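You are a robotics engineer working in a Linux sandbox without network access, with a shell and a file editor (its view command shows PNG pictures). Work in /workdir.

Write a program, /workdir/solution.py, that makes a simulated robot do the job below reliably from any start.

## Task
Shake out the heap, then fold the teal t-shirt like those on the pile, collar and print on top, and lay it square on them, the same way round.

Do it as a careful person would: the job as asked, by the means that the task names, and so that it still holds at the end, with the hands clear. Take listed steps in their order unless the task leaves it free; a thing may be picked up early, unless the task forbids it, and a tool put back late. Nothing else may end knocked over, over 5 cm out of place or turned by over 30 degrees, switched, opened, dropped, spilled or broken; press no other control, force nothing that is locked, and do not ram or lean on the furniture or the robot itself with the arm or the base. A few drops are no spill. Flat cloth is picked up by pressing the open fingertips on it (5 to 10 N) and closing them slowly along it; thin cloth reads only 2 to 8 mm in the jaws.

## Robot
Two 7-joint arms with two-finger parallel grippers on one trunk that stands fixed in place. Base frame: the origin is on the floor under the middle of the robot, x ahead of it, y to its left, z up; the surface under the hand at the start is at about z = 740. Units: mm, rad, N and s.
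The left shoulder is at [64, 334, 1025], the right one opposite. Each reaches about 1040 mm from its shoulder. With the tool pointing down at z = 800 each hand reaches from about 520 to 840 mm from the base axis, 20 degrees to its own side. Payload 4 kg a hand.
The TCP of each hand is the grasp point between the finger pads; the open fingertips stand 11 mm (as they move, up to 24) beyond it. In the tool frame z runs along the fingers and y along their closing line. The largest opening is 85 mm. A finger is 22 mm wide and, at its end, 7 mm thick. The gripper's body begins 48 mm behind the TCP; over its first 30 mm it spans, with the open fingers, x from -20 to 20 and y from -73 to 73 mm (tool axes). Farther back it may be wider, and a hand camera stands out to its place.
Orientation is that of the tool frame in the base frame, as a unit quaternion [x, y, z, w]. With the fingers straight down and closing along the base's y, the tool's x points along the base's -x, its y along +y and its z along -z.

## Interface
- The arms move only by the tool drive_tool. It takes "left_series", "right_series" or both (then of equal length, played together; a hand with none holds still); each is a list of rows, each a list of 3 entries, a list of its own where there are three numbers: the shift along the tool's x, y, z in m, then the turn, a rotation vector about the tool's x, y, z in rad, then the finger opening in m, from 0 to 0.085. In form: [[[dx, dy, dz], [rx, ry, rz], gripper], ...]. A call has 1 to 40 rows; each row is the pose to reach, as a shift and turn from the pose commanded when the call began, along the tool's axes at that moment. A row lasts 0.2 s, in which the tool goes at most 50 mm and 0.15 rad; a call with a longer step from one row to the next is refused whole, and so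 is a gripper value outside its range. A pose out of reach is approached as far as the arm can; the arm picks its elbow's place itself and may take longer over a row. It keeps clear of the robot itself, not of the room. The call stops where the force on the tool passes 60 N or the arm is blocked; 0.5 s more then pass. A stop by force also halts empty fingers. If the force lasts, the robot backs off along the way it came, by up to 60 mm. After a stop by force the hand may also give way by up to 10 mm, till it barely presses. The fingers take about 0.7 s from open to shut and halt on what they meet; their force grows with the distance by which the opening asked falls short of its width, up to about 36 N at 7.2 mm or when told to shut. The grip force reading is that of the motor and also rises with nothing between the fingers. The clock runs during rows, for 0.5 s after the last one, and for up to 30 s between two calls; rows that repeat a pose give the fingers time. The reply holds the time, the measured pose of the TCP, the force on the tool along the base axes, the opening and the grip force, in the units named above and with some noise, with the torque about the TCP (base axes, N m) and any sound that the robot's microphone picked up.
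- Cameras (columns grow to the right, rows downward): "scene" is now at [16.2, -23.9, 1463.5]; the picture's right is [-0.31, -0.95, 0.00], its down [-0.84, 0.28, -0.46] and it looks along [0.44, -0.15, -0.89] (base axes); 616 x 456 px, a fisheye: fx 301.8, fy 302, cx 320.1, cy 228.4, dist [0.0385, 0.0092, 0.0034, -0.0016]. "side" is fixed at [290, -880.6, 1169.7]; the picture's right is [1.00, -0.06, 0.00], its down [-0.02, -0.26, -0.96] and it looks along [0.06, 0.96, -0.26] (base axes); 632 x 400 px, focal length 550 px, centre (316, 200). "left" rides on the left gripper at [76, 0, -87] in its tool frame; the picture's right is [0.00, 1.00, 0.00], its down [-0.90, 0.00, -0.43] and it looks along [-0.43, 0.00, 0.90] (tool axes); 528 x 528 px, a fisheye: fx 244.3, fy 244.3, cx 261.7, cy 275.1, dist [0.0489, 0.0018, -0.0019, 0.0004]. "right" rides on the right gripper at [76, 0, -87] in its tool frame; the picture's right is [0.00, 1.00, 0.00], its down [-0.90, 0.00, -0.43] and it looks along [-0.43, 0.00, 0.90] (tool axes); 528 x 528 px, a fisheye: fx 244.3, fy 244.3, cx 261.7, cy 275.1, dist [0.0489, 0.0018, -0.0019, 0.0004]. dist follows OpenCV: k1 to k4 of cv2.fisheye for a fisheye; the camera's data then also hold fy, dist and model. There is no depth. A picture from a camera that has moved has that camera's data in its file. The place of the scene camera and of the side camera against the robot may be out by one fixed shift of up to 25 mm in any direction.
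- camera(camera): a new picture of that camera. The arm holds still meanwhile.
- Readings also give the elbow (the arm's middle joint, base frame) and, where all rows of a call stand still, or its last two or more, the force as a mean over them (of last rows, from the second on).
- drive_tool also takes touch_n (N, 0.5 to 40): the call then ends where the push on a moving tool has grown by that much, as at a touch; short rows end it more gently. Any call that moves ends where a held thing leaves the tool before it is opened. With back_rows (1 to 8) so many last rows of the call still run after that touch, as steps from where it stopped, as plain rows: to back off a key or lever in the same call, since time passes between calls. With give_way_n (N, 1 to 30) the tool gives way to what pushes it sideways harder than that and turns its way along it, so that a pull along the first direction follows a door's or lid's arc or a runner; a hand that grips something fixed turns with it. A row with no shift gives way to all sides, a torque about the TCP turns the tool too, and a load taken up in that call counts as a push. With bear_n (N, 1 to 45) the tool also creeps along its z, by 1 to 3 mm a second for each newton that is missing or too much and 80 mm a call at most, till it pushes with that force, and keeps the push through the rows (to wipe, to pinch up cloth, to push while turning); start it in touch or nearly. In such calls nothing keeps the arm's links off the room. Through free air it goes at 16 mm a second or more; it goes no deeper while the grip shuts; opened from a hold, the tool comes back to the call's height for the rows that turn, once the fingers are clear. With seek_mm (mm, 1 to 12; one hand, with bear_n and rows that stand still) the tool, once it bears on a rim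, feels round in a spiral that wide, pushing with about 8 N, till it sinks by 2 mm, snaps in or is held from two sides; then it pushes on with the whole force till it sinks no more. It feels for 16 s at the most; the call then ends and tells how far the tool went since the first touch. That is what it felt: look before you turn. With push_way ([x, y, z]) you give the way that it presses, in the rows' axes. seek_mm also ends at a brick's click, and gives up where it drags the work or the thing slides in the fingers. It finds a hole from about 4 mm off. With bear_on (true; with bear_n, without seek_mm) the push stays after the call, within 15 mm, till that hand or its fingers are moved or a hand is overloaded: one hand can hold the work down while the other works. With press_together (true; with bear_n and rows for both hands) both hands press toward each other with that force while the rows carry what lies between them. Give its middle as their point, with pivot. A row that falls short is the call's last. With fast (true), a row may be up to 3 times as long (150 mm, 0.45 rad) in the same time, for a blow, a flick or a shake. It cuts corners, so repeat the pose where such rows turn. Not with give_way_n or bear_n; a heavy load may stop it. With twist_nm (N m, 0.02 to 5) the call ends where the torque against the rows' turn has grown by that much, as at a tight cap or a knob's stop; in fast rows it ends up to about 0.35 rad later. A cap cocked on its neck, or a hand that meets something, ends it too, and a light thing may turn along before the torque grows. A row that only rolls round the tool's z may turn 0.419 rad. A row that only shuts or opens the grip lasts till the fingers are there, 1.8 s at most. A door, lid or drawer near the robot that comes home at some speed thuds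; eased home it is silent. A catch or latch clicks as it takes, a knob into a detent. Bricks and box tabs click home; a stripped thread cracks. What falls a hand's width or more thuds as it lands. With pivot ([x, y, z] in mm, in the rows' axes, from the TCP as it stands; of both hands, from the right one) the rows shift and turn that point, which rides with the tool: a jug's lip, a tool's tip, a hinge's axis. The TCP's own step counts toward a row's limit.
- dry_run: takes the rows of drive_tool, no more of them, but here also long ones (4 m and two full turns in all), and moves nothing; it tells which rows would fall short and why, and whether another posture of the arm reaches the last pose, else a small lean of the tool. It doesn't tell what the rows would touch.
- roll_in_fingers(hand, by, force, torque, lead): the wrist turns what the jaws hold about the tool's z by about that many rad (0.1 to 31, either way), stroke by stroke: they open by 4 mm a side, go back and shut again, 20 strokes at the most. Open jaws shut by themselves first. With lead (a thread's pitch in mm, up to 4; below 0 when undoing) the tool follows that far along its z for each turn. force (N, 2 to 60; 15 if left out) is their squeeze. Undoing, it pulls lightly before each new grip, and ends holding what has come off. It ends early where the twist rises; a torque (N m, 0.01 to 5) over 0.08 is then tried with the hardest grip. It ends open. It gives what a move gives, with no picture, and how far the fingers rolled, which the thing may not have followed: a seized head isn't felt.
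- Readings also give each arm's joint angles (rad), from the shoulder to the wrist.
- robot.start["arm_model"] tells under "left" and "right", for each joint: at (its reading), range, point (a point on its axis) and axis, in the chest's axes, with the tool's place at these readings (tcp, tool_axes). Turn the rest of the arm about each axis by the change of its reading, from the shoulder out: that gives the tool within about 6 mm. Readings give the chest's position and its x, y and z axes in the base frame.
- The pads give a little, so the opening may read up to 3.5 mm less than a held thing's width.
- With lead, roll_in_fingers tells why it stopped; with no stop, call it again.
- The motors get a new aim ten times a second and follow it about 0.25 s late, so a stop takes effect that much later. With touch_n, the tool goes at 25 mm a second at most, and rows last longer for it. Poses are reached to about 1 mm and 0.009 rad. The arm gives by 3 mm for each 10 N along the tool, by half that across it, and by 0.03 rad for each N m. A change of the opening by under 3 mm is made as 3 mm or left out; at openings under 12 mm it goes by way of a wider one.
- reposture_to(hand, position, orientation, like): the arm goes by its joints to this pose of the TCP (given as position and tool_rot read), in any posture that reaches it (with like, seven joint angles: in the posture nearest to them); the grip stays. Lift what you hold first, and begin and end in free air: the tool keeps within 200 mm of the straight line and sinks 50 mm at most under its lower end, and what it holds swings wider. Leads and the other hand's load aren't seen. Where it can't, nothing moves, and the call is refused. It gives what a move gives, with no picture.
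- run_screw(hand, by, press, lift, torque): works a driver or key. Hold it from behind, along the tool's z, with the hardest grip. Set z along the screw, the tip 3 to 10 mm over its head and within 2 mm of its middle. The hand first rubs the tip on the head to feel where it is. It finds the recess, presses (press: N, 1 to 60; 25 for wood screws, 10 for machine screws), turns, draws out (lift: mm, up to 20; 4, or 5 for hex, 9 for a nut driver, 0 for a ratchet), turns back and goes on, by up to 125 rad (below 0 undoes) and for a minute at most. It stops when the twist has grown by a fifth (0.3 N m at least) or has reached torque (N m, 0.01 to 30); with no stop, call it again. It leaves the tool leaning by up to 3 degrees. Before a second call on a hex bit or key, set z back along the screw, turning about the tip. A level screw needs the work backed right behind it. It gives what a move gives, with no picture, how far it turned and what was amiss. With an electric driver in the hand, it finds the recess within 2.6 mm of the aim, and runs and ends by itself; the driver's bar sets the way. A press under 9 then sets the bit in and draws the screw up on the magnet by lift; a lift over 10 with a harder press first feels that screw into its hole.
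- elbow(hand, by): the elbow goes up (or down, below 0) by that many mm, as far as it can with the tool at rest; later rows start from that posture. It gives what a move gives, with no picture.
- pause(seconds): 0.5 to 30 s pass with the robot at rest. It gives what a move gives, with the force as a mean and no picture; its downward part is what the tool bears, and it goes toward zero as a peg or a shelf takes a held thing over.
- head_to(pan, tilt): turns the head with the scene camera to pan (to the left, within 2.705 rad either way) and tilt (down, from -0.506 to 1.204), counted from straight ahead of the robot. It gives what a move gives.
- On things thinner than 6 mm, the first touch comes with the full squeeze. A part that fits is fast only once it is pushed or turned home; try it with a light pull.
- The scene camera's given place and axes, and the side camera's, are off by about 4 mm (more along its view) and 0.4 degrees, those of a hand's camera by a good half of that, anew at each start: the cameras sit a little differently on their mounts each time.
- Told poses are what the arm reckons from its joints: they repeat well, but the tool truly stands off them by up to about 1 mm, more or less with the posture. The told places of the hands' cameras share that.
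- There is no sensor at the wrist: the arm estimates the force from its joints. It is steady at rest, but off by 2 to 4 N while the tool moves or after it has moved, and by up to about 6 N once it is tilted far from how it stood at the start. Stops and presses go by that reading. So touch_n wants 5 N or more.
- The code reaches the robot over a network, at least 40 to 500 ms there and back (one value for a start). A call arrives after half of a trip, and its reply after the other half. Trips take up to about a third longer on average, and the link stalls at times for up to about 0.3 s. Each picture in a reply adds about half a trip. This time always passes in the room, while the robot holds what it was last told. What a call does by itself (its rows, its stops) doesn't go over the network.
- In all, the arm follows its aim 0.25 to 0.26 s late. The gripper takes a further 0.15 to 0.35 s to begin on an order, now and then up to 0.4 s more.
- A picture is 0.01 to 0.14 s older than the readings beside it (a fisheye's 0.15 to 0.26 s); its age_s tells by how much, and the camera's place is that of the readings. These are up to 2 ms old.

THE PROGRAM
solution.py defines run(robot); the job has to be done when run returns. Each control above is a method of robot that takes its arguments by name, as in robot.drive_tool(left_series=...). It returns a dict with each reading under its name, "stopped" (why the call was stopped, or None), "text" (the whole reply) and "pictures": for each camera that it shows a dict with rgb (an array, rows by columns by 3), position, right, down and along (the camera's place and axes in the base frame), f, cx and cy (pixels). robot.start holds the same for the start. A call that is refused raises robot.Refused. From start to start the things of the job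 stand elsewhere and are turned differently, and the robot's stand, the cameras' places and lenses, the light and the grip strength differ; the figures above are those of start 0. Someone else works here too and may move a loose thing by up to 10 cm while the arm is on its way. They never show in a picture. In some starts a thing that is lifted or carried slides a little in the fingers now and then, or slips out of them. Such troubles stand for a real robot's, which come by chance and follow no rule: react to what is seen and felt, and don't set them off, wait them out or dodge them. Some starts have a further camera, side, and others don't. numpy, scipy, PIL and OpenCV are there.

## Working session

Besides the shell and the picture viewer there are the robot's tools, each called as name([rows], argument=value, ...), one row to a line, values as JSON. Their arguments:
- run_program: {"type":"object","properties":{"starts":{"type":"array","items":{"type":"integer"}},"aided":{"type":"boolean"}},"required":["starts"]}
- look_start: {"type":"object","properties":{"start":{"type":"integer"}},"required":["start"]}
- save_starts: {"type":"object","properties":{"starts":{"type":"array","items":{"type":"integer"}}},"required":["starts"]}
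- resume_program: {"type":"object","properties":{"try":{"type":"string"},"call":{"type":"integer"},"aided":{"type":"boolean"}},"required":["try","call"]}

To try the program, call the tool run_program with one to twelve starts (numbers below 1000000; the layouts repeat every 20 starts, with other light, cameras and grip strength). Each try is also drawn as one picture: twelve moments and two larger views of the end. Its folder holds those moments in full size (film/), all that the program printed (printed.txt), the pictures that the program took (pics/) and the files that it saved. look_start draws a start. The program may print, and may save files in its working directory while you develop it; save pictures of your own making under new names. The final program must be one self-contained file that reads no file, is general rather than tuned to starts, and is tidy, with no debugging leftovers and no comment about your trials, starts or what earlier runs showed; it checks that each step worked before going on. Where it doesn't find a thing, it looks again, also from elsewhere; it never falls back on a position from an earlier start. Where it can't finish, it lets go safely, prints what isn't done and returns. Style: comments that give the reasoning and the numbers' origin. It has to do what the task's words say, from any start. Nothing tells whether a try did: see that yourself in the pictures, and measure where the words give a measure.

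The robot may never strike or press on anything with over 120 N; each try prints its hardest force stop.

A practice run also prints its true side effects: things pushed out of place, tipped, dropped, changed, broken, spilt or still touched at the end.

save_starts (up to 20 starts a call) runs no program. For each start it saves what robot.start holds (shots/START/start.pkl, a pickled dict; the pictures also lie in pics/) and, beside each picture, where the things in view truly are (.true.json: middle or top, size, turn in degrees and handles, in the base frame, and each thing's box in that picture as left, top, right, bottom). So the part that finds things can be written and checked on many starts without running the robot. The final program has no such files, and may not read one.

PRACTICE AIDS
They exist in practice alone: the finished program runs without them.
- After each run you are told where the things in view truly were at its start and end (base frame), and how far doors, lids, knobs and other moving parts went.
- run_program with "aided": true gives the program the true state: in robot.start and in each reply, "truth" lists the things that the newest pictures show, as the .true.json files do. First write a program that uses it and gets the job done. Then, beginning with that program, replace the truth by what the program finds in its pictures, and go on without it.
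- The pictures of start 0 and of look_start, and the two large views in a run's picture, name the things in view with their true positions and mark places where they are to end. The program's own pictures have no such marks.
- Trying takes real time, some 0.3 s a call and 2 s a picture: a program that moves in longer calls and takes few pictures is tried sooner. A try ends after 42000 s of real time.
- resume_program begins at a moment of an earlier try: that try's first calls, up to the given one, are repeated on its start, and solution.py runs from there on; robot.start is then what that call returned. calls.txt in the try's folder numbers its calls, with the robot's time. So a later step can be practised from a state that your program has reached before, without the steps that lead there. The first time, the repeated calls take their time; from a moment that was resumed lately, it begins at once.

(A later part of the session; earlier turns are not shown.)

```bash
cd /workdir/dev2 && cat vision.py
```

```text
"""Shakes out a t-shirt, folds it and lays it on the pile of folded ones.

Shaking out: gravity finds the corners. The shirt is hung up by a loose end,
then by two corners, by both sleeves and by the hem, shaken each time, and so
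comes down flat beside the pile, face up and with the collar away.

Folding: it stays face up. Lifted along a line, the part beyond that line hangs
down, and it is tucked under as the line is put back. So go both sides, and then,
on the way to the pile, the lower half.

Each step is checked by the jaws' opening or a picture; after a failed one the
shirt is laid down and shaken out anew.
"""
import re
from contextlib import suppress

import cv2
import numpy as np
from scipy import ndimage
from scipy.spatial.transform import Rotation

# ---------------------------------------------------------------- measures
# Lengths are in mm and angles in degrees unless a name says otherwise.
TABLE = 740.0                    # height of the table top, from the task
TABLE_FRONT, TABLE_LEFT = 185.0, 175.0   # x and y of its edges, as the cameras show them
PILE_TOP = 779.0                 # two folded shirts of about 20 each

# The shirt, measured from above. t runs from the line through the two neck
# points down to the hem, s sideways from the middle of the collar.
LENGTH, HALF_BODY = 690.0, 238.0
FOLDED_LENGTH, HALF_FOLDED = 362.0, 141.0
PRINT_TOP = 160.0
SHOULDER = [(30, 0), (22, 45), (0, 72), (18, 88), (45, 160), (72, 205)]
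SLEEVE = [(160, 355), (282, 288), (278, 238)]


class Trouble(Exception):
    """A step did not give what the next one needs."""


# ---------------------------------------------------------------- geometry
def unit(v):
    return np.asarray(v, float) / np.linalg.norm(v)


def heading(v):
    return np.degrees(np.arctan2(v[1], v[0]))


def towards(angle):
    return np.array([np.cos(np.radians(angle)), np.sin(np.radians(angle))])


def wrap(angle):
    return (angle + 180) % 360 - 180


class Frame:
    """Where a face-up shirt lies: the point between its neck points and the
    heading from hem to collar. s counts to the left of that heading."""

    def __init__(self, origin, angle):
        self.origin, self.angle = np.array(origin, float), float(angle)
        self.up, self.left = towards(angle), towards(angle + 90)

    def at(self, t, s):
        return (self.origin - np.asarray(t, float)[..., None] * self.up
                + np.asarray(s, float)[..., None] * self.left)

    def local(self, points):
        d = np.asarray(points)[..., :2] - self.origin
        return -d @ self.up, d @ self.left


def outline(left=None, right=None, length=LENGTH):
    """The shirt's outline in (t, s); a side given a width is folded there."""
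    def half(width):
        if width is None:
            return SHOULDER + SLEEVE + [(length, HALF_BODY)]
        t, s = zip(*SHOULDER)
        return ([p for p in SHOULDER if p[1] < width]
                + [(np.interp(width, s, t), width), (length, width)])
    return np.array(half(left) + [(t, -s) for t, s in half(right)[:0:-1]], float)


def rim(polygon, step=6):
    """Evenly spaced points on an outline, and the outward normal at each."""
    points, normals = [], []
    for a, b in zip(polygon, np.roll(polygon, -1, 0)):
        n = max(1, round(np.linalg.norm(b - a) / step))
        points.append(a + (b - a) * ((np.arange(n) + 0.5) / n)[:, None])
        normals.append(np.tile(unit([a[1] - b[1], b[0] - a[0]]), (n, 1)))
    return np.vstack(points), np.vstack(normals)


# ------------------------------------------------------------------ vision
CELL = 2.0                       # maps of the table have cells of this size
CORNER = np.array([150.0, -1100.0])
GRID = np.stack(np.meshgrid(np.arange(CORNER[0], 1000, CELL),
                            np.arange(CORNER[1], 260, CELL), indexing='ij'), -1)


def project(picture, points):
    """Pixels of base-frame points in a fisheye picture (OpenCV's model)."""
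    d = np.asarray(points, float) - picture['position']
    x, y, z = d @ picture['right'], d @ picture['down'], d @ picture['along']
    r = np.hypot(x, y)
    theta = np.arctan2(r, z)
    scale = theta * np.polyval([*picture['dist'][::-1], 1], theta ** 2) / np.maximum(r, 1e-9)
    return np.stack([picture['cx'] + picture['f'] * x * scale,
                     picture['cy'] + picture['fy'] * y * scale], -1).astype(np.float32)


def sample(image, pixels):
    return cv2.remap(image, pixels[..., 0], pixels[..., 1], cv2.INTER_LINEAR, borderValue=-1)


def tealness(picture):
    """+1 on the cloth, -1 elsewhere. Teal has far less red than green (0.3 and
    more on this scale) whatever the brightness; the grey room, which is at 0,
    takes out the camera's colour cast."""
    rgb = cv2.GaussianBlur(picture['rgb'].astype(np.float32), (0, 0), 0.7)
    red, green = rgb[..., 0], rgb[..., 1]
    grey = (red > 70) & (green < 240) & (abs(green - red) < 0.2 * green)
    if grey.sum() > 500:
        red = red * np.median(green[grey] / red[grey])
    return np.clip(((green - red) / (green + red + 16) - 0.17) / 0.05, -1, 1)


def plan(pictures, z=TABLE + 4, pile=None):
    """Map of the plane at height z: +1 cloth, -1 bare, 0 not seen. Each cell
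    comes from the steepest view. The pile, if given, counts as not seen."""
    points = np.dstack([GRID, np.full(GRID.shape[:2], z)])
    result = np.zeros(GRID.shape[:2], np.float32)
    best = np.zeros(GRID.shape[:2])
    for picture in pictures:
        pixels = project(picture, points)
        across, down = pixels[..., 0] - picture['cx'], pixels[..., 1] - picture['cy']
        rows, columns = picture['rgb'].shape[:2]
        rays = points - picture['position']
        steep = -rays[..., 2] / np.linalg.norm(rays, axis=2)
        if rows == columns:
            # A hand camera: its image circle, less the rows with the fingers.
            steep *= (np.hypot(across, down) < 250) & (down < 38)
        else:
            steep *= (np.hypot(across, down) < 290) & (abs(down) < rows / 2 - 8)
        if pile is not None:
            # Its foot and its top; the lower shirt juts out at the collar.
            for height in (z, PILE_TOP):
                t, s = pile.local(picture['position']
                                  + rays * (height - picture['position'][2]) / rays[..., 2:])
                steep *= ~((t > -26) & (t < FOLDED_LENGTH + 8) & (abs(s) < HALF_FOLDED + 12))
        better = steep > best
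        result[better] = sample(tealness(picture), pixels)[better]
        best[better] = steep[better]
    return result


def read(chart, points):
    return ndimage.map_coordinates(chart, np.moveaxis((points - CORNER) / CELL, -1, 0), order=1)


def disc(radius):
    n = 2 * round(radius / CELL) + 1
    return cv2.getStructuringElement(cv2.MORPH_ELLIPSE, (n, n))


def largest(mask):
    """The largest connected patch, with the print's holes filled."""
    labels, count = ndimage.label(mask)
    if count == 0:
        return mask
    return ndimage.binary_fill_holes(labels == 1 + np.bincount(labels[labels > 0] - 1).argmax())


def cloth_in(chart):
    """The loose shirt in a map; opening by 4 drops slivers of the pile."""
    cloth = largest(cv2.morphologyEx((chart > 0).astype(np.uint8), cv2.MORPH_OPEN, disc(4)) > 0)
    if cloth.sum() * CELL ** 2 < 120 ** 2:
        raise Trouble('the shirt is not in view')
    return cloth


def fit(chart, points, normals, frame,
        stages=((20, 80, 16), (8, 18, 4), (3, 6, 1.2), (2, 2, 0.4))):
    """Lays an outline on a map, coarse to fine; a stage gives the blur and how
    far to shift and turn. The score is the mean step from cloth to bare across
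    the outline: 1.3 for a perfect match, 0 for none."""
    middle = points.mean(0)
    for blur, shift, turn in stages:
        blurred = cv2.GaussianBlur(chart, (0, 0), blur / CELL)
        shifts = np.stack(np.meshgrid(*[np.linspace(-shift, shift, 11)] * 2), -1).reshape(-1, 1, 2)
        options = []
        for angle in frame.angle + np.linspace(-turn, turn, 9 if turn else 1):
            turned = Frame(Frame(frame.at(*middle), angle).at(*-middle), angle)
            scores = (read(blurred, turned.at(*(points - normals * blur).T) + shifts)
                      - read(blurred, turned.at(*(points + normals * blur).T) + shifts)).mean(1)
            options.append((scores.max(), Frame(turned.origin + shifts[scores.argmax(), 0], angle)))
        score, frame = max(options, key=lambda option: option[0])
    return frame, score


def search_pile(chart):
    """The place in the whole map that is most like a folded shirt."""
    cloth = ndimage.binary_fill_holes(chart > 0)
    coarse = np.where(cloth, 1, -1).astype(np.float32)[::4, ::4]
    offsets = np.stack(np.meshgrid(*[np.arange(-36, 37) * 4 * CELL] * 2, indexing='ij'), -1)
    options = []
    for angle in range(-90, 90, 6):
        t, s = Frame([0, 0], angle).local(offsets)
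        beyond = np.maximum(abs(t) - FOLDED_LENGTH / 2, abs(s) - HALF_FOLDED)
        kernel = np.where(beyond < 0, 1, np.where(beyond < 45, -1, 0)).astype(np.float32)
        scores = cv2.filter2D(coarse, -1, kernel / abs(kernel).sum(), borderType=cv2.BORDER_REPLICATE)
        options.append((scores.max(), GRID[::4, ::4].reshape(-1, 2)[scores.argmax()], angle))
    score, middle, angle = max(options, key=lambda option: option[0])
    if score < 0.5:
        raise Trouble('the pile is not in view')
    # The print, which makes holes in the teal, is on the collar's half.
    t, s = Frame(middle, angle).local(GRID[cloth & (chart < 0)])
    t = t[(abs(t) < FOLDED_LENGTH / 2 - 20) & (abs(s) < HALF_FOLDED - 20)]
    if len(t) and np.median(t) > 0:
        angle = wrap(angle + 180)
    return Frame(middle + towards(angle) * FOLDED_LENGTH / 2, angle)


def corner_of(cloth, tip, inset=20):
    """Where to pinch a corner, and the direction in which it points."""
    points = GRID[cloth]
    outward = unit(tip - points[np.linalg.norm(points - tip, axis=1) < 60].mean(0))
    return tip - inset * outward, outward


def extreme(cloth, direction):
    points = GRID[cloth]
    reach = points @ unit(direction)
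    return points[reach > reach.max() - 2].mean(0)


def loose_end(cloth, usable):
    """The usable tip that sticks out farthest from the bulk, which is what a
    disc of over half the shirt's width can sweep. As a rule that is a sleeve."""
    depth = ndimage.distance_transform_edt(cloth)
    out = ndimage.distance_transform_edt(depth < 0.62 * depth.max()) * (cloth & usable)
    tip = GRID.reshape(-1, 2)[out.argmax()]
    return GRID[(out > out.max() - 2) & (np.linalg.norm(GRID - tip, axis=2) < 25)].mean(0)


def print_on(chart, frame):
    """The white print on the chest, as the t of its top, the s of its middle
    and its width; None if there is no such patch. It covers about 45 cm2."""
    t, s = np.meshgrid(np.arange(110, 260, CELL), np.arange(-112, 113, CELL), indexing='ij')
    white = read(chart, frame.at(t, s)) < 0
    if not 1500 < white.sum() * CELL ** 2 < 9000:
        return None
    right, left = np.percentile(s[white], [2, 98])
    return np.percentile(t[white], 10), (left + right) / 2, left - right
```

```bash
cd /workdir/dev2 && cat motion.py
```

```text
# ------------------------------------------------------------------ motion
# A pose is [x, y, z, azimuth, slope, roll, opening]: the middle of the shut
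# fingertips, where the fingers point (slope 90 is straight down), and the roll
# about them (at 0 the jaws close level, with the camera on top). Blending these
# follows the arms' own joints, so long moves stay within reach.
X, Y, Z, AZIMUTH, SLOPE, ROLL, GRIP = range(7)
HANDS = ('left', 'right')
SIDE = {'left': 1, 'right': -1}
SHOULDERS = {hand: np.array([60, 330 * SIDE[hand], 1025.0]) for hand in HANDS}
UPPER_ARM, FOREARM, HAND = 421.0, 314.0, 333.0   # from robot.start['arm_model']
FULL_REACH = UPPER_ARM + FOREARM + HAND - 12     # with the elbow just short of straight
TIP = 23.0                                       # shut fingertips beyond the TCP
PINCH = 40.0                                     # opening that gathers a firm ridge


def axes(pose):
    return Rotation.from_euler('ZYZ', pose[AZIMUTH:GRIP] + [0, 90, 180], degrees=True)


def pointing(pose):
    return axes(pose).apply([0, 0, 1])


def with_axes(pose, rotation):
    """The pose given another orientation, in the angles nearest to its own."""
    z = rotation.apply([0, 0, 1])
    slope = np.degrees(np.arcsin(np.clip(-z[2], -1, 1)))
    swing = wrap(heading(z) - pose[AZIMUTH]) if slope < 89.9 else 0
    if abs(swing) > 90:
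        swing, slope = wrap(swing + 180), 180 - slope
    new = pose + [0, 0, 0, swing, slope - pose[SLOPE], swing, 0]
    new[ROLL] += heading((axes(new).inv() * rotation).apply([1, 0, 0]))
    return new


def slope_near(hand, tip, azimuth, wanted=90.0, stretch=708):
    """The slope nearest to the wanted one that the arm can take. The elbow's
    range puts the wrist 243 to 735 from the shoulder, and the wrist bends by
    117 degrees at most; a margin is kept from all three."""
    slopes = wanted + np.arange(-140, 40, 0.25)
    along, down = towards(slopes) * HAND
    d = tip - SHOULDERS[hand]
    out, up = np.linalg.norm(d[:2] - along[:, None] * towards(azimuth), axis=1), d[2] + down
    span = np.hypot(out, up)
    inner = np.arccos(np.clip((span ** 2 + FOREARM ** 2 - UPPER_ARM ** 2) / (2 * span * FOREARM), -1, 1))
    bend = np.degrees(np.arctan2(up, out) - inner) + slopes
    excess = np.maximum.reduce([span - stretch, 262 - span, bend - 104, 0 * span])
    return slopes[np.lexsort((abs(slopes - wanted), excess))[0]]


def blend(hand, start, goal, count):
    """Even steps from start to goal, each with a slope that is within reach."""
    poses = np.linspace(start, goal, count + 1)
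    poses[:, GRIP] = goal[GRIP]
    poses[:, SLOPE] = [slope_near(hand, pose[:3], pose[AZIMUTH], pose[SLOPE], 728) for pose in poses]
    poses[:, SLOPE] += np.linspace(start[SLOPE] - poses[0, SLOPE], 0, count + 1)
    return poses


def tilt(frame, lean, pitch):
    """Turns a hand that points down: first sideways, to the shirt's right, then
    forward, towards its collar."""
    return Rotation.from_euler('ZYX', np.c_[frame.angle + 0 * lean, -pitch, -lean], degrees=True)


def tilt_near(hand, tip, frame, lean):
    """The lean and pitch that reach the tip. Pitch only rolls a held crease
    about itself, while lean skews the cloth, so lean is the last to change."""
    leans, pitches = (a.ravel() for a in np.meshgrid(lean + np.arange(-30, 31.0), np.arange(0, 86.0)))
    wrist = tip - tilt(frame, leans, pitches).apply([0, 0, -HAND])
    span = np.linalg.norm(wrist - SHOULDERS[hand], axis=1)
    strain = np.interp(span, [700, 725, 825], [0, 40, 4000])
    best = (strain + 5 * abs(leans - lean) + pitches).argmin()
    return leans[best], pitches[best]


def across(before, tip, frame, lean, pitch):
    """The next pose after that one, with the jaws closing along the shirt."""
    upright = axes(np.array([0, 0, 0, -90, 90, 0, 0]))
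    return with_axes(np.r_[tip, before[3:]], tilt(frame, lean, pitch)[0] * upright)


def resting(pose, surface):
    """The pose lowered till the lower fingertip is at that height. The tips
    draw back as they open (23.7 to 10.6 beyond the TCP) and are 22 by 8."""
    x, y, z = axes(pose).as_matrix()[2]
    beyond = np.interp(pose[GRIP], [0, 25, 40, 60, 85], [23.7, 23.4, 21.7, 18.4, 10.6]) - TIP
    low = pose.copy()
    low[Z] = surface - beyond * z + 8 * abs(x) + (pose[GRIP] / 2 + 4) * abs(y)
    return low


class Arms:
    """Moves the hands by poses in the base frame, and keeps track of them."""

    def __init__(self, robot):
        self.robot = robot
        self.reply = robot.start
        self.pose = {}

    def call(self, control, **arguments):
        try:
            self.reply = control(**arguments)
        except self.robot.Refused as refusal:
            raise Trouble(f'a call was refused: {refusal}') from refusal

    def look(self, camera):
        return self.robot.camera(camera=camera)['pictures'][camera]

    def at(self, hand, tip, roll=None, camera=None, grip=None, slope=None, azimuth=None):
        """A pose for this fingertip place; what isn't given stays or is chosen
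        for ease. camera is the heading of the side that the hand's camera is on."""
        tip = np.array(tip, float)
        if azimuth is None:
            azimuth = heading(tip - SHOULDERS[hand])
        if slope is None:
            slope = slope_near(hand, tip, azimuth)
        if camera is not None:
            roll = wrap(azimuth - camera)
        return np.array([*tip, azimuth, slope,
                         self.pose[hand][ROLL] if roll is None else roll,
                         self.pose[hand][GRIP] if grip is None else grip], float)

    def over(self, hand, tip, closing, grip=PINCH):
        """A pose whose jaws close level along that heading. Where it must slope
        for reach it does so across the closing line, so both tips touch; that
        far out it can point only some 30 degrees off the arm's own line."""
        tip = np.array(tip, float)
        natural = heading(tip - SHOULDERS[hand])
        camera = natural + wrap(2 * (closing + 90 - natural)) / 2
        if slope_near(hand, tip, camera) == 90:
            return self.at(hand, tip, camera=camera, grip=grip, slope=90)
        return self.at(hand, tip, roll=0, grip=grip, azimuth=np.clip(camera, natural - 30, natural + 30))

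    def shifted(self, hand, by=(0, 0, 0), grip=None):
        pose = self.pose[hand] + [*by, 0, 0, 0, 0]
        if grip is not None:
            pose[GRIP] = grip
        return pose

    def reposture(self, hand, pose, like):
        self.call(self.robot.reposture_to, hand=hand, like=like,
                  position=(pose[:3] - TIP * pointing(pose)).tolist(),
                  orientation=axes(pose).as_quat().tolist())
        self.pose[hand] = pose

    def move(self, step=45, hold=0, **ways):
        """Takes hands together through a pose or a list of poses each, at step
        mm a row (0.2 s); hold rows at the end stand still."""
        turn = 0.13 if step <= 50 else 0.3            # rad a row, under the limits
        rows = {hand: [self.pose[hand]] for hand in ways}
        for goals in zip(*(np.atleast_2d(way) for way in ways.values())):
            count = 1
            while True:
                blends = {hand: blend(hand, rows[hand][-1], goal, count) for hand, goal in zip(ways, goals)}
                steps = [self.row(p, q) for poses in blends.values() for p, q in zip(poses, poses[1:])]
                worst = max(max(np.linalg.norm(shift) * 1000 / step, np.linalg.norm(spin) / turn)
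                            for shift, spin, _ in steps)
                if worst <= 1:
                    break
                if count > 100:
                    raise Trouble('a move leads out of reach')
                count = max(count + 1, int(count * worst))
            for hand in ways:
                rows[hand].extend(blends[hand][1:])
        self.play({hand: poses[1:] + poses[-1:] * hold for hand, poses in rows.items()}, fast=step > 50)

    def play(self, rows, fast):
        """Sends poses as rows, which count from the pose last commanded. A call
        takes 40, and its turns are kept well under half a circle."""
        while any(rows.values()):
            series = {hand: [] for hand in rows}
            for poses in list(zip(*rows.values()))[:40]:
                entries = [self.row(self.pose[hand], pose) for hand, pose in zip(rows, poses)]
                if max(np.linalg.norm(entry[1]) for entry in entries) > 2.7:
                    break
                for hand, entry in zip(rows, entries):
                    series[hand].append(entry)
            self.call(self.robot.drive_tool, fast=fast,
                      **{hand + '_series': entries for hand, entries in series.items()})
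            stopped, astray = self.reply['stopped'], False
            done = sent = min(map(len, series.values()))
            for hand, poses in rows.items():
                rotation = Rotation.from_quat(self.reply[hand + '_tool_rot'])
                tip = self.reply[hand + '_position'] + rotation.apply([0, 0, TIP])
                gaps = [np.linalg.norm(tip - pose[:3]) for pose in poses[:sent]]
                self.pose[hand] = poses[sent - 1]
                if stopped:
                    done = 1 + int(np.argmin(gaps))
                elif gaps[-1] > 30:
                    stopped = f'the {hand} arm fell short'
                # After a stop, or a last row out of reach, the robot counts
                # from where the hand stands.
                if stopped or re.search(rf'{hand} hand out of reach[^(\n]*\b{sent}\b', self.reply['text']):
                    self.pose[hand] = with_axes(np.r_[tip, poses[done - 1][3:]], rotation)
                    astray = True
            # Cloth that slips from one hand is carried on by the other, so that
            # it is not dropped; the next check of the grip tells of it.
            if stopped and 'left the tool' not in stopped:
                raise Trouble(stopped)
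            rows = {hand: poses[done:] for hand, poses in rows.items()}
            if astray and any(rows.values()):
                return self.move(step=70 if fast else 45, **rows)

    @staticmethod
    def row(start, pose):
        back = axes(start).inv()
        shift = pose[:3] - start[:3] - TIP * (pointing(pose) - pointing(start))
        return [(back.apply(shift) / 1000).tolist(), (back * axes(pose)).as_rotvec().tolist(),
                float(pose[GRIP]) / 1000]

    def holds(self, hand):
        """Cloth reads 2 to 8 in shut jaws; empty ones read 0."""
        return self.pose[hand][GRIP] == 0 and self.reply[hand + '_opening'] > 1

    def check_hold(self, *hands):
        for hand in hands:
            if not self.holds(hand):
                raise Trouble(f'the {hand} hand is empty')

    def pinch(self, *hands, surface=TABLE):
        """With the tips sent to the surface's height the cloth under them takes
        5 to 10 N, as the arm gives by 3 mm for 10 N. They touch down at 30 mm a
        second. A miss, or a stop, is followed by a slightly deeper try."""
        open_poses = {hand: self.pose[hand] for hand in hands}
        for depth in (0, 1.5):
            missing = [hand for hand in hands if not self.holds(hand)]
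            if not missing:
                break
            with suppress(Trouble):
                if depth:
                    self.move(hold=3, **{hand: resting(open_poses[hand], surface + 25) for hand in missing})
                self.move(**{hand: [resting(open_poses[hand], surface - depth + z) for z in (12, 6, 0)]
                             for hand in missing})
                self.move(hold=3, **{hand: resting(self.shifted(hand, grip=0), surface - depth)
                                     for hand in missing})
        self.check_hold(*hands)

    def shake(self, *hands):
        """Two jerks. They go down and back, which tautens the cloth rather than
        throwing it over the fingers."""
        self.play({hand: [self.shifted(hand, [0, 0, dz]) for dz in (-100, -100, 0, 0) * 2 + (0,)]
                   for hand in hands}, fast=True)
        self.check_hold(*hands)

    def sweep(self, ys, path, step=70):
        """Both hands along the same (x, z) path, each at its own y."""
        self.move(step=step, **{hand: [self.at(hand, [x, y, z]) for x, z in path] for hand, y in zip(HANDS, ys)})

    def release(self, away, opening=30):
        """Opens only as far as frees the ridge, and draws off sideways and up."""
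        self.move(hold=3, **{hand: self.shifted(hand, grip=opening) for hand in away})
        with suppress(Trouble):                      # empty hands may fall short
            self.move(**{hand: [self.shifted(hand, [*way, 15]), self.shifted(hand, [*way, 75])]
                         for hand, way in away.items()})
```

```bash
cd /workdir/dev2 && cat job.py
```

```text
# --------------------------------------------------------------------- job
PARKED = {'left': [430, 420, 1060], 'right': [430, -620, 1060]}   # out of the other's way
UPPER, LOWER = (80, 200), (520, 620)             # ranges of t where the sides are measured
STRIP = 2 * HALF_FOLDED - 4                      # both sides folded; the shoulders ease out later


class Lay:
    """The shirt as it lies, measured in its own frame."""

    def __init__(self, chart, frame):
        self.frame = frame
        self.print = print_on(chart, frame)
        self.t, self.s = np.meshgrid(np.arange(-60, 780, CELL), np.arange(-420, 421, CELL), indexing='ij')
        self.cloth = largest(read(chart, frame.at(self.t, self.s)) > 0)

    def edge(self, side, t0, t1, share=50):
        """How far out the cloth reaches on that side between t0 and t1: at
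        least (share 0), as a rule (50) or at most (100)."""
        rows = (self.t[:, 0] >= t0) & (self.t[:, 0] <= t1)
        return np.percentile(np.where(self.cloth, side * self.s, -999)[rows].max(1), share) + 1

    def end(self, s, way=1):
        """The t of the hem (way 1) or of the shoulder (way -1) around s."""
        columns = abs(self.s[0] - s) <= 12
        return way * (np.median(np.where(self.cloth, way * self.t, -999)[:, columns].max(0)) + 1)


class Job(Arms):
    INSET = (65, 55)
    TURN = (10, 18)

    def __init__(self, robot):
        super().__init__(robot)
        self.pile = None
        self.neck = None                         # where to pick it up anew; see take_up
        self.stage = 'shaking out'

    # -- looking
    def view(self, place):
        """A picture from the right hand's camera, held 450 over that place."""
        self.move(right=self.at('right', [place[0] - 76, place[1], 1090], camera=0, grip=85), step=90, hold=1)
        return self.look('right')

    def find_pile(self):
        """Searches for the pile, then measures it from straight above, where
        its outline is that at about 20 below its top."""
        points, normals = rim(outline(HALF_FOLDED, HALF_FOLDED, FOLDED_LENGTH))
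        places = [(480, -480), (480, -800), (760, -480), (480, -120)]
        if self.pile is not None:
            places.insert(0, self.pile.at(FOLDED_LENGTH / 2, 0))
        for place in places:
            with suppress(Trouble):
                for _ in range(3):
                    chart = plan([self.view(place)], PILE_TOP - 20)
                    pile, score = fit(chart, points, normals, search_pile(chart))
                    middle = pile.at(FOLDED_LENGTH / 2, 0)
                    if score > 0.5 and np.linalg.norm(middle - place) < 40:
                        self.pile = pile
                        return
                    place = middle
        raise Trouble('the pile was not found')

    def find_shirt(self):
        """The loose shirt's patch on the table, or None if there is none."""
        for place in (450, -150), (750, -150), (750, -550), (450, -850):
            pictures = [self.view(place)]
            with suppress(Trouble):
                pictures.append(self.view(GRID[cloth_in(plan(pictures, pile=self.pile))].mean(0)))
                return cloth_in(plan(pictures, TABLE + 10, self.pile))
        return None

    def measure(self, guess, left=None, right=None):
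        """The shirt as it lies, and whether its collar and shoulders are there."""
        y = guess.origin[1]
        (lx, ly), (rx, ry) = (self.pose[hand][:2] for hand in HANDS)
        self.move(step=90,
                  left=[self.at('left', [np.clip(lx, 380, 680), max(ly, y + 150), 950]),
                        self.at('left', PARKED['left'], 0)],
                  right=[self.at('right', [np.clip(rx, 380, 680), min(ry, y - 100), 950]),
                         self.at('right', [370, y, 1090], camera=0, grip=85)])
        chart = plan([self.view((x, y)) for x in (446, 760)], pile=self.pile)
        points, normals = rim(outline(left, right))
        frame, _ = fit(chart, points, normals, guess)
        # The sleeves and sides lie as they please; the collar tells the middle.
        collar = (points[:, 0] < 50) & (abs(points[:, 1]) < 125)
        frame, score = fit(chart, points[collar], normals[collar], frame, ((6, 30, 0), (3, 6, 0), (2, 2, 0)))
        lay, flat = Lay(chart, frame), score > 0.4
        self.neck = (frame, -1 if lay.print else 1, TABLE) if flat else None
        return lay, flat

    def lane(self):
        """The y midway between the table's left edge and the pile."""
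        edge = self.pile.at([0, FOLDED_LENGTH], HALF_FOLDED)[:, 1].max()
        return np.clip((TABLE_LEFT + edge) / 2, -130, -72)

    # -- shaking out
    def take_end(self):
        """The right hand pinches the shirt's loose end, if it finds the shirt."""
        t, s = self.pile.local(GRID)
        # On the table, within reach, and with room for the open jaws.
        usable = ((GRID[..., 0] > TABLE_FRONT + 25) & (GRID[..., 1] < TABLE_LEFT - 10)
                  & (np.linalg.norm(GRID - SHOULDERS['right'][:2], axis=2) < 900)
                  & ((t < -55) | (abs(s) > HALF_FOLDED + 35)))
        for _ in range(4):
            cloth = self.find_shirt()
            if cloth is None or not (cloth & usable).any():
                return False
            tip = loose_end(cloth, usable)
            spot, outward = corner_of(cloth, tip, 18)
            self.move(right=self.over('right', [*spot, 930], heading(outward) + 90, 85), step=90, hold=1)
            # It may have been moved meanwhile: is the tip still the tip?
            chart = plan([self.look('right')], TABLE + 10, self.pile) * usable
            on, beyond = read(chart, np.array([spot, tip + 25 * outward]))
            if on > 0 >= beyond:
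                self.move(right=self.over('right', [*spot, 800], heading(outward) + 90))
                self.pinch('right')
                return True
        raise Trouble('the shirt does not stay in place')

    def take_up(self):
        """Gets the shirt into the right hand, and tells whether by a sleeve.
        Which of its sides that hand has decides which face ends on top. So a
        shirt whose collar has been seen is taken by the neck point that brings
        the print up. One that isn't on the table can only be on the pile."""
        neck, self.neck = self.neck, None
        if neck is None and self.take_end():
            return True
        frame, side, surface = neck or (self.pile, -1, PILE_TOP + 2)
        spot = frame.at(30, side * 85)
        self.move(step=90, right=[self.over('right', [*spot, z], frame.angle + 90) for z in (950, surface + 60)])
        self.pinch('right', surface=surface)
        return False

    def lowest(self, axis):
        """The camera's place and a point on its ray to 25 above the lowest tip
        of the hanging shirt, which is sought in the upright plane of the axis."""
        picture = self.look('left')
        sideways = towards(heading(axis - picture['position'][:2]) + 90)
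        z, s = np.meshgrid(np.arange(930, 1450, CELL), np.arange(-250, 250, CELL), indexing='ij')
        points = np.dstack([axis + s[..., None] * sideways, z])
        cloth = largest(sample(tealness(picture), project(picture, points)) > 0)
        row = cloth.any(1).argmax()
        if cloth[:-20].sum() < 500:
            raise Trouble('no tip hangs down from the right hand')
        labels, _ = ndimage.label(cloth[:row + 13])
        return picture['position'], points[row + 12, labels[-1] == labels[row].max()].mean(0)

    def take_lowest(self):
        """The lowest point of a hanging shirt is a corner, and if it hangs by a
        corner, the one opposite. The left hand takes it from the side, and the
        two hands stretch the shirt out level. Returns how far apart they are."""
        # Both arms reach this upright axis. At 1780 the shirt's diagonal of 790
        # ends at the height of the left shoulder, where that hand can be level.
        axis = np.array([600.0, -200.0])
        eye = np.r_[axis, 1070]

        def beside(spot, back, azimuth=-80):
            # Level, with the camera underneath, clear of the cloth.
            return np.array([*(spot[:2] - back * towards(azimuth)), spot[2], azimuth, 0, -180, 85])

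        height = self.pose['right'][Z]
        self.move(right=[self.shifted('right', [0, 0, 140])]
                  + [self.at('right', [*axis, z], roll=0) for z in (height + 410, 1450, 1780)],
                  left=[self.at('left', [480, 280, 1060], roll=-100, grip=85),
                        [560, 245, 1040, -90, 75, -180, 85], [600, 130, 1045, -90, 35, -180, 85],
                        beside(eye, 217, -95)], step=70)
        self.shake('right')
        rays = []
        for azimuth, hold in ((-100, 5), (-65, 1)):      # the first waits out the swing
            self.move(left=beside(eye, 137, azimuth), hold=hold)
            rays.append(self.lowest(axis))
        (a, p), (b, q) = rays
        i, j = np.linalg.lstsq(np.c_[p - a, b - q], b - a, rcond=None)[0]
        tip = (a + i * (p - a) + b + j * (q - b)) / 2
        # Hung by the hem it ends in the broad line of the shoulder, where the
        # views may mistake one bulge for another. Jaws that go through the axis
        # a little higher up are sure to meet cloth.
        tries = [(tip, 67, -26)] if np.linalg.norm(tip[:2] - axis) < 130 else []
        for spot, start, end in tries + [(np.r_[axis, max(p[2], q[2]) + 30], 150, -60)]:
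            self.move(left=[beside(spot, start), beside(spot, end)])
            self.move(left=self.shifted('left', grip=0), hold=2)
            if self.holds('left'):
                break
            self.move(left=beside(spot, 150))
        self.check_hold(*HANDS)
        span = np.linalg.norm(self.pose['right'][:3] - spot) - 12
        self.move(left=[self.at('left', [580, 50, spot[2] + 90], -180, azimuth=-80, slope=45),
                        self.at('left', [520, 220, 1330], -90)],
                  right=[self.at('right', [560, -340, 1560], -45),
                         self.at('right', [520, 280 - span, 1330], -90)], step=70)
        self.check_hold(*HANDS)
        return span

    def trail(self, span):
        """Stretched along its diagonal and drawn away from the robot, the shirt
        trails a third corner on the table. That lies nearer to the hand that
        has the hem, which is returned."""
        ys = (250, 250 - span)
        self.sweep(ys, [(520, 1330)] * 3, step=45)
        self.sweep(ys, [(380, 1300), (400, 1200), (800, 930)])
        self.check_hold(*HANDS)
        # The head camera's place may be out by 25, so keep well off the pile.
        chart = plan([self.look('scene')]) * (self.pile.local(GRID)[1] > HALF_FOLDED + 50)
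        return 'left' if extreme(cloth_in(chart), [-1, 0])[1] > np.mean(ys) else 'right'

    def take_trailing(self, hand, hem_hand):
        """One hand puts its corner down and takes the trailing one instead."""
        self.move(step=70, **{hand: self.at(hand, self.pose[hand][:3] - [0, 90 * SIDE[hand], 120])})
        self.move(hold=2, **{hand: self.shifted(hand, grip=50)})
        self.move(step=90, hold=1, **{hand: [self.shifted(hand, [0, 0, 140]),
                                             self.at(hand, [500, 0, 1000], camera=0, grip=85)]})
        cloth = cloth_in(plan([self.look(hand)], pile=self.pile))
        spot, outward = corner_of(cloth, extreme(cloth, [-1, 0.25 * SIDE[hem_hand]]))
        self.move(step=70, **{hand: self.over(hand, [*spot, 790], heading(outward) + 90)})
        self.pinch(hand)

    def lay_by_sleeves(self):
        """Hung by both sleeves and laid away from the robot, the shirt shows
        its hem corners."""
        y = self.lane()
        self.move(left=[self.shifted('left', [0, 0, 120]), self.at('left', [520, y + 300, 1420], 90)],
                  right=[self.shifted('right', [0, 0, 70]), self.at('right', [520, y - 300, 1420], -90)],
                  step=70)
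        ys = (y + 325, y - 325)                      # the sleeve tips are 710 apart, less the grips
        self.sweep(ys, [(520, 1420)] * 2, step=45)
        self.shake(*HANDS)
        # The hem meets the table at its front edge, and the rest is drawn off it.
        self.sweep(ys, [(300, 1360), (250, 1280), (280, 1190), (560, 890), (800, 800), (815, 765)])
        self.release({hand: [0, 20 * SIDE[hand]] for hand in HANDS}, 40)

    def take_hem(self):
        """Each hand pinches the near corner on its side."""
        y = self.lane()
        self.move(step=90, hold=1, **{hand: self.at(hand, [360, y + 220 * SIDE[hand], 1020], camera=0, grip=85)
                                      for hand in HANDS})
        cloth = cloth_in(plan([self.look(hand) for hand in HANDS], pile=self.pile))
        spots = {hand: corner_of(cloth, extreme(cloth, [-1, 0.8 * SIDE[hand]]), 25)[0] for hand in HANDS}
        hem = spots['left'] - spots['right']
        if not 380 < np.linalg.norm(hem) < 480:      # 476, less the grips
            raise Trouble('the hem does not lie open')
        self.move(step=90, **{hand: [self.at(hand, [*spots[hand], z], camera=heading(-SIDE[hand] * hem),
                                             grip=PINCH, slope=90) for z in (850, 790)] for hand in HANDS})
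        self.pinch(*HANDS)
        self.neck = None

    def lay_by_hem(self):
        """Hung by the hem, the collar falls open. It is set down at the back of
        the table, and the hem comes down towards the robot at 45 degrees, which
        unrolls the shirt without dragging it. Returns where it should lie."""
        y = self.lane()
        ys = (y + 221, y - 221)
        self.move(step=70, **{hand: [self.shifted(hand, [0, 0, 120]),
                                     self.at(hand, [450, end - 5 * SIDE[hand], 1200], 70 * SIDE[hand]),
                                     self.at(hand, [520, end, 1540], 70 * SIDE[hand])]
                              for hand, end in zip(HANDS, ys)})
        self.shake(*HANDS)
        self.sweep(ys, [(750, 1500), (900, 1470), (955, 1425)], step=55)
        self.check_hold(*HANDS)
        self.sweep(ys, [(945, 1385), (770, 1210), (600, 1040), (450, 900), (330, 795), (275, 756)], step=55)
        self.release({hand: [-15, 0] for hand in HANDS})
        return Frame([275 + LENGTH - 30, y], 0)

    def shake_out(self):
        """From any state to the shirt flat and face up."""
        by_sleeve = self.take_up()
        span = self.take_lowest()
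        hem_hand = self.trail(span)
        # Held by a sleeve and the hem, at least 620 apart, it trails the other
        # sleeve; held by the neck or shoulder, the other hem corner.
        if by_sleeve and hem_hand == 'left' and span > 620:
            self.take_trailing('left', hem_hand)
            self.lay_by_sleeves()
        else:
            self.take_trailing(HANDS[hem_hand == 'left'], hem_hand)
            self.lay_by_hem()
        for _ in range(2):
            self.take_hem()
            lay, flat = self.measure(self.lay_by_hem())
            if flat and not lay.print:
                raise Trouble('the shirt lies face down')
            widths = [lay.edge(1, t, t + 60) + lay.edge(-1, t, t + 60) for t in (330, 450, 570)]
            if flat and min(widths) > 2 * HALF_BODY - 35 and lay.end(0) > LENGTH - 60:
                return lay
        raise Trouble('the shirt does not lie flat')

    # -- folding
    def tuck(self, lay, side, at_shoulder, at_hem, slide):
        """Folds one side under. The hands pinch the ends of the fold line and
        lift it up and inwards, so that the side hangs free. They go back the
        same way, which lays it under the body, and on by slide, which draws the
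        body smooth. Returns where the shirt should lie."""
        far, near = HANDS[::side]                    # so the arms don't cross
        frame = lay.frame
        shoulder = lay.end(side * min(at_shoulder, lay.edge(side, *UPPER) - 15), -1)
        hem = lay.end(side * min(at_hem, lay.edge(side, *LOWER) - 15))
        spots = {far: frame.at(shoulder + 22, side * at_shoulder), near: frame.at(hem - 22, side * at_hem)}
        line = unit(spots[far] - spots[near])
        outward = side * np.array([-line[1], line[0]])
        closing = heading(outward)
        hover = self.over(far, [*spots[far], 785], closing)
        hover[SLOPE] = min(hover[SLOPE], 50)         # one slope that reaches all of the way
        self.move(step=90, hold=1,
                  **{far: [self.at(far, [640, spots[far][1] + 120 * side, 980], 0, grip=PINCH),
                           hover + [-20, 0, 65, 0, 0, 0, 0], hover],
                     near: [self.over(near, [400, spots[near][1] - 200 * side, 950], closing),
                            self.over(near, [*spots[near], 850], closing),
                            self.over(near, [*spots[near], 785], closing)]})
        self.pinch(*HANDS)
        taut = {far: 11 * line, near: -11 * line}    # 3 % of stretch keeps the line from sagging
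        ridge = PINCH / 2 - 3                        # cloth used up in each flank of the pinch
        lift = 190                                   # the sleeve, 225 long, still trails
        ways = {hand: [] for hand in HANDS}
        for height, inward, late in ((15, 15, 0), (lift, lift, 0), (lift, lift, 0),
                                     (lift / 2, lift / 2, 0.3), (35, 25, 0.7), (16, 0, 1)):
            for hand in HANDS:
                spot = spots[hand] + taut[hand] + outward * (slide * late - ridge - inward)
                pose = np.r_[spot, TABLE + height, self.pose[hand][3:]]
                if hand == far and height > 15:
                    # Rolled over about the line, this hand swings the sleeve under.
                    roll = Rotation.from_rotvec(np.r_[line, 0] * np.radians(-side * (45 - 5 * late)))
                    pose = with_axes(pose, roll * axes(pose))
                if hand == far:
                    pose[Z] = max(pose[Z], resting(np.r_[pose[:GRIP], 30], TABLE + 3)[Z])
                ways[hand].append(pose)
        self.move(step=40, **{hand: way[:3] for hand, way in ways.items()})
        self.move(step=35, **{hand: way[3:] for hand, way in ways.items()})
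        self.release({hand: outward * 14 for hand in HANDS})
        return Frame(frame.origin + outward * slide, frame.angle)

    def fold_side(self, lay, side, at_shoulder, at_hem):
        """Tucks a side under, again if it stays too wide or a sleeve shows."""
        half = STRIP / 2
        for _ in range(2):
            # The left side goes out to the table's edge, to make room beside the pile.
            slide = max(8, TABLE_LEFT - 25 - lay.frame.at(LENGTH, at_hem)[1]) if side == 1 else 28
            guess = self.tuck(lay, side, at_shoulder, at_hem, slide)
            lay, flat = self.measure(guess, half, None if side == 1 else half)
            if not (flat and lay.print) or lay.edge(side, 80, 620, 5) < half - 32:
                break
            if lay.edge(side, 60, 640, 98) < half + 24:
                return lay
        raise Trouble('a side did not fold straight')

    def fold_sides(self, lay):
        """The second tuck draws the top layer over, which widens the first side
        by about 8 and narrows its own by as much; the lines allow for that. The
        second also makes up for the first one's error, by up to 10."""
        half = STRIP / 2
        lay = self.fold_side(lay, 1, half - 11, half - 6)
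        lines = [np.clip(STRIP - 1 - lay.edge(1, *where), half - 3, half + 17) for where in (UPPER, LOWER)]
        return self.fold_side(lay, -1, *lines)

    def stack(self, lay):
        """Lifted across its middle, the strip folds in half by its own weight.
        Its two ends are set down at the pile's collar, and the crease is brought
        down towards the robot, so the collar's half comes to lie on top."""
        self.find_pile()
        frame, pile = lay.frame, self.pile
        bite = 60                                    # opening that gathers all four layers
        crease = FOLDED_LENGTH + 14                  # the bend itself uses up the rest
        hang = crease - (bite / 2 - 4)
        left, right = (lay.edge(side, crease - 40, crease + 40) for side in (1, -1))
        middle = (left - right) / 2
        # A hanging flap swings till its weight is under the grip: too near the
        # edge the shoulder widens, too far in the chest pleats. The hands grip
        # a little over half a flap in, and turn inwards as they lift. The left
        # one leans by 60 to reach the pile, so its jaws bite 10 farther out.
        half = {hand: (left + right) / 2 - inset for hand, inset in zip(HANDS, self.INSET)}
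        taken = {'left': 60 - self.TURN[0], 'right': self.TURN[1] / 2}
        held = {'left': 60, 'right': -self.TURN[1] / 2}

        def carry(*stations, step=35, hold=0):
            """Each station is the frame of the crease's middle, its height and the leans."""
            stations = np.array([[*f.origin, z, f.angle, *leans.values()] for f, z, leans in stations])
            ways = {hand: [self.pose[hand]] for hand in HANDS}
            for a, b in zip(stations, stations[1:]):
                count = 2 + int(np.linalg.norm(b[:3] - a[:3]) / (step - 3))
                for x, y, z, angle, *leans in np.linspace(a, b, count)[1:]:
                    here = Frame([x, y], angle)
                    tips = {hand: np.r_[here.at(0, SIDE[hand] * (half[hand] + 4)), z] for hand in HANDS}
                    # Where the left arm is too short, both hands stay back together.
                    arm = tips['left'] - SHOULDERS['left']
                    short = np.r_[unit(arm[:2]), 0] * max(0, np.linalg.norm(arm) - FULL_REACH)
                    for hand, lean in zip(HANDS, leans):
                        tip = tips[hand] - short
                        ways[hand].append(across(ways[hand][-1], tip, here, *tilt_near(hand, tip, here, lean)))
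            self.move(step=step, hold=hold, **{hand: way[1:] for hand, way in ways.items()})

        def on_table(t, z, leans=held):
            return Frame(frame.at(t, middle), frame.angle), TABLE + z, leans

        def on_pile(t, z):
            return Frame(pile.at(t, 3), pile.angle), PILE_TOP + z, held

        def above(hand, z):
            tip = [*frame.at(crease, middle + SIDE[hand] * half[hand]), z]
            return across(self.at(hand, tip, camera=frame.angle - 90, grip=bite), tip, frame, taken[hand], 0)

        self.move(step=90, **{hand: [above(hand, 900), above(hand, 795)] for hand in HANDS})
        self.pinch(*HANDS)
        self.neck = None
        # Rising towards the collar peels the sleeves off the table without a drag.
        lifted, hovering = on_table(crease - 200, 390), on_pile(-8, hang + 35)
        carry(on_table(crease, 0, taken), lifted, step=40, hold=2)
        self.check_hold(*HANDS)
        carry(lifted, on_table(crease - 60, 450), on_pile(60, hang + 55), hovering, hold=6)
        self.check_hold(*HANDS)
        carry(hovering, on_pile(-10, hang), on_pile(hang / 2 - 5, hang / 2),
              on_pile(hang - 35, 45), on_pile(hang - 2, 18))
        self.release({hand: -pile.up * 14 for hand in HANDS}, 36)
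        self.neck = (pile, -1, PILE_TOP + 2)
        self.move(step=90, left=[self.at('left', [380, -250, 950]), self.at('left', PARKED['left'], 0)],
                  right=[self.shifted('right', [0, 0, 120]),
                         self.at('right', [*pile.at(FOLDED_LENGTH / 2 + 76, 0), 1090], camera=0, grip=85)])

    def inspect(self, strip):
        """Measures the result from above against the task's 25. Inside the
        pile's outline teal lies on teal, so there the print tells where the
        shirt is, and a print narrower than before tells of a pleat."""
        lay = Lay(plan([self.view(self.pile.at(FOLDED_LENGTH / 2, 0))], PILE_TOP + 14), self.pile)
        left, right = (lay.edge(side, 0, FOLDED_LENGTH, 98) for side in (1, -1))
        if max(left - HALF_FOLDED, right - HALF_FOLDED, left + right - 2 * HALF_FOLDED,
               lay.end(0) - FOLDED_LENGTH) > 25:
            raise Trouble('the folded shirt juts out over the pile')
        if lay.print is None:
            raise Trouble('the print is not on top')
        top, middle, width = lay.print
        if abs(middle) > 25 or abs(top - PRINT_TOP) > 25 or width < 0.92 * strip.print[2]:
            raise Trouble('the folded shirt is askew or pleated')

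    # -- the whole job
    def park(self, hand):
        """Opens a hand and takes it up and aside; a wound-up wrist is unwound."""
        self.move(hold=3, **{hand: self.shifted(hand, grip=50)})
        x, y, z = self.pose[hand][:3]
        clear = [np.clip(x, 380, 680), y + 60 * SIDE[hand], np.clip(z, 950, 1500)]
        self.move(step=90, **{hand: [self.shifted(hand, [0, 0, 40 * (z < 950)]), self.at(hand, clear),
                                     self.at(hand, PARKED[hand], 0, grip=85)]})
        if abs(self.reply[hand + '_joint angles'][4]) > 1.5:
            self.reposture(hand, self.pose[hand], [0, 0.2, 0, 1.5, 0, 1.4, 0])

    def let_go(self):
        """Parks both hands. If they have the shirt, one of them first lowers it
        into the lane and draws its end out on to the bare table."""
        for hand in sorted(HANDS, key=self.holds):
            other = HANDS[hand == 'left']
            if self.holds(hand) and not self.holds(other):
                x, y, z = self.pose[hand][:3]
                lane, self.neck = self.lane(), None
                self.move(step=70, **{hand: [self.at(hand, tip) for tip in (
                    [np.clip(x, 400, 650), y, np.clip(z, 1200, 1600)], [560, lane, 1600], [640, lane, 1450],
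                    [680, lane, 1000], [540, lane, 830], [400, lane, 765])]})
                self.release({hand: [-15, 0]})
            self.park(hand)

    def begin(self):
        """Elbows up and wrists straight, the posture that all poses here assume;
        the head looks along the lane."""
        self.reposture('left', self.at('left', [480, 280, 1060], -100, grip=85), [0.3, 0.3, 0.2, 1.4, 0, 1.4, -1.6])
        self.reposture('right', self.at('right', [404, -480, 1090], camera=0, grip=85),
                       [-0.4, 0.2, 0, 1.4, 0, 1.5, 0.4])
        self.call(self.robot.head_to, pan=-0.05, tilt=0.68)
        self.find_pile()

    def attempt(self):
        if self.pile is None:
            self.begin()
        else:
            self.let_go()
        self.stage = 'shaking out'
        lay = self.shake_out()
        self.stage = 'folding'
        strip = self.fold_sides(lay)
        self.stage = 'laying on the pile'
        self.stack(strip)
        self.inspect(strip)
```

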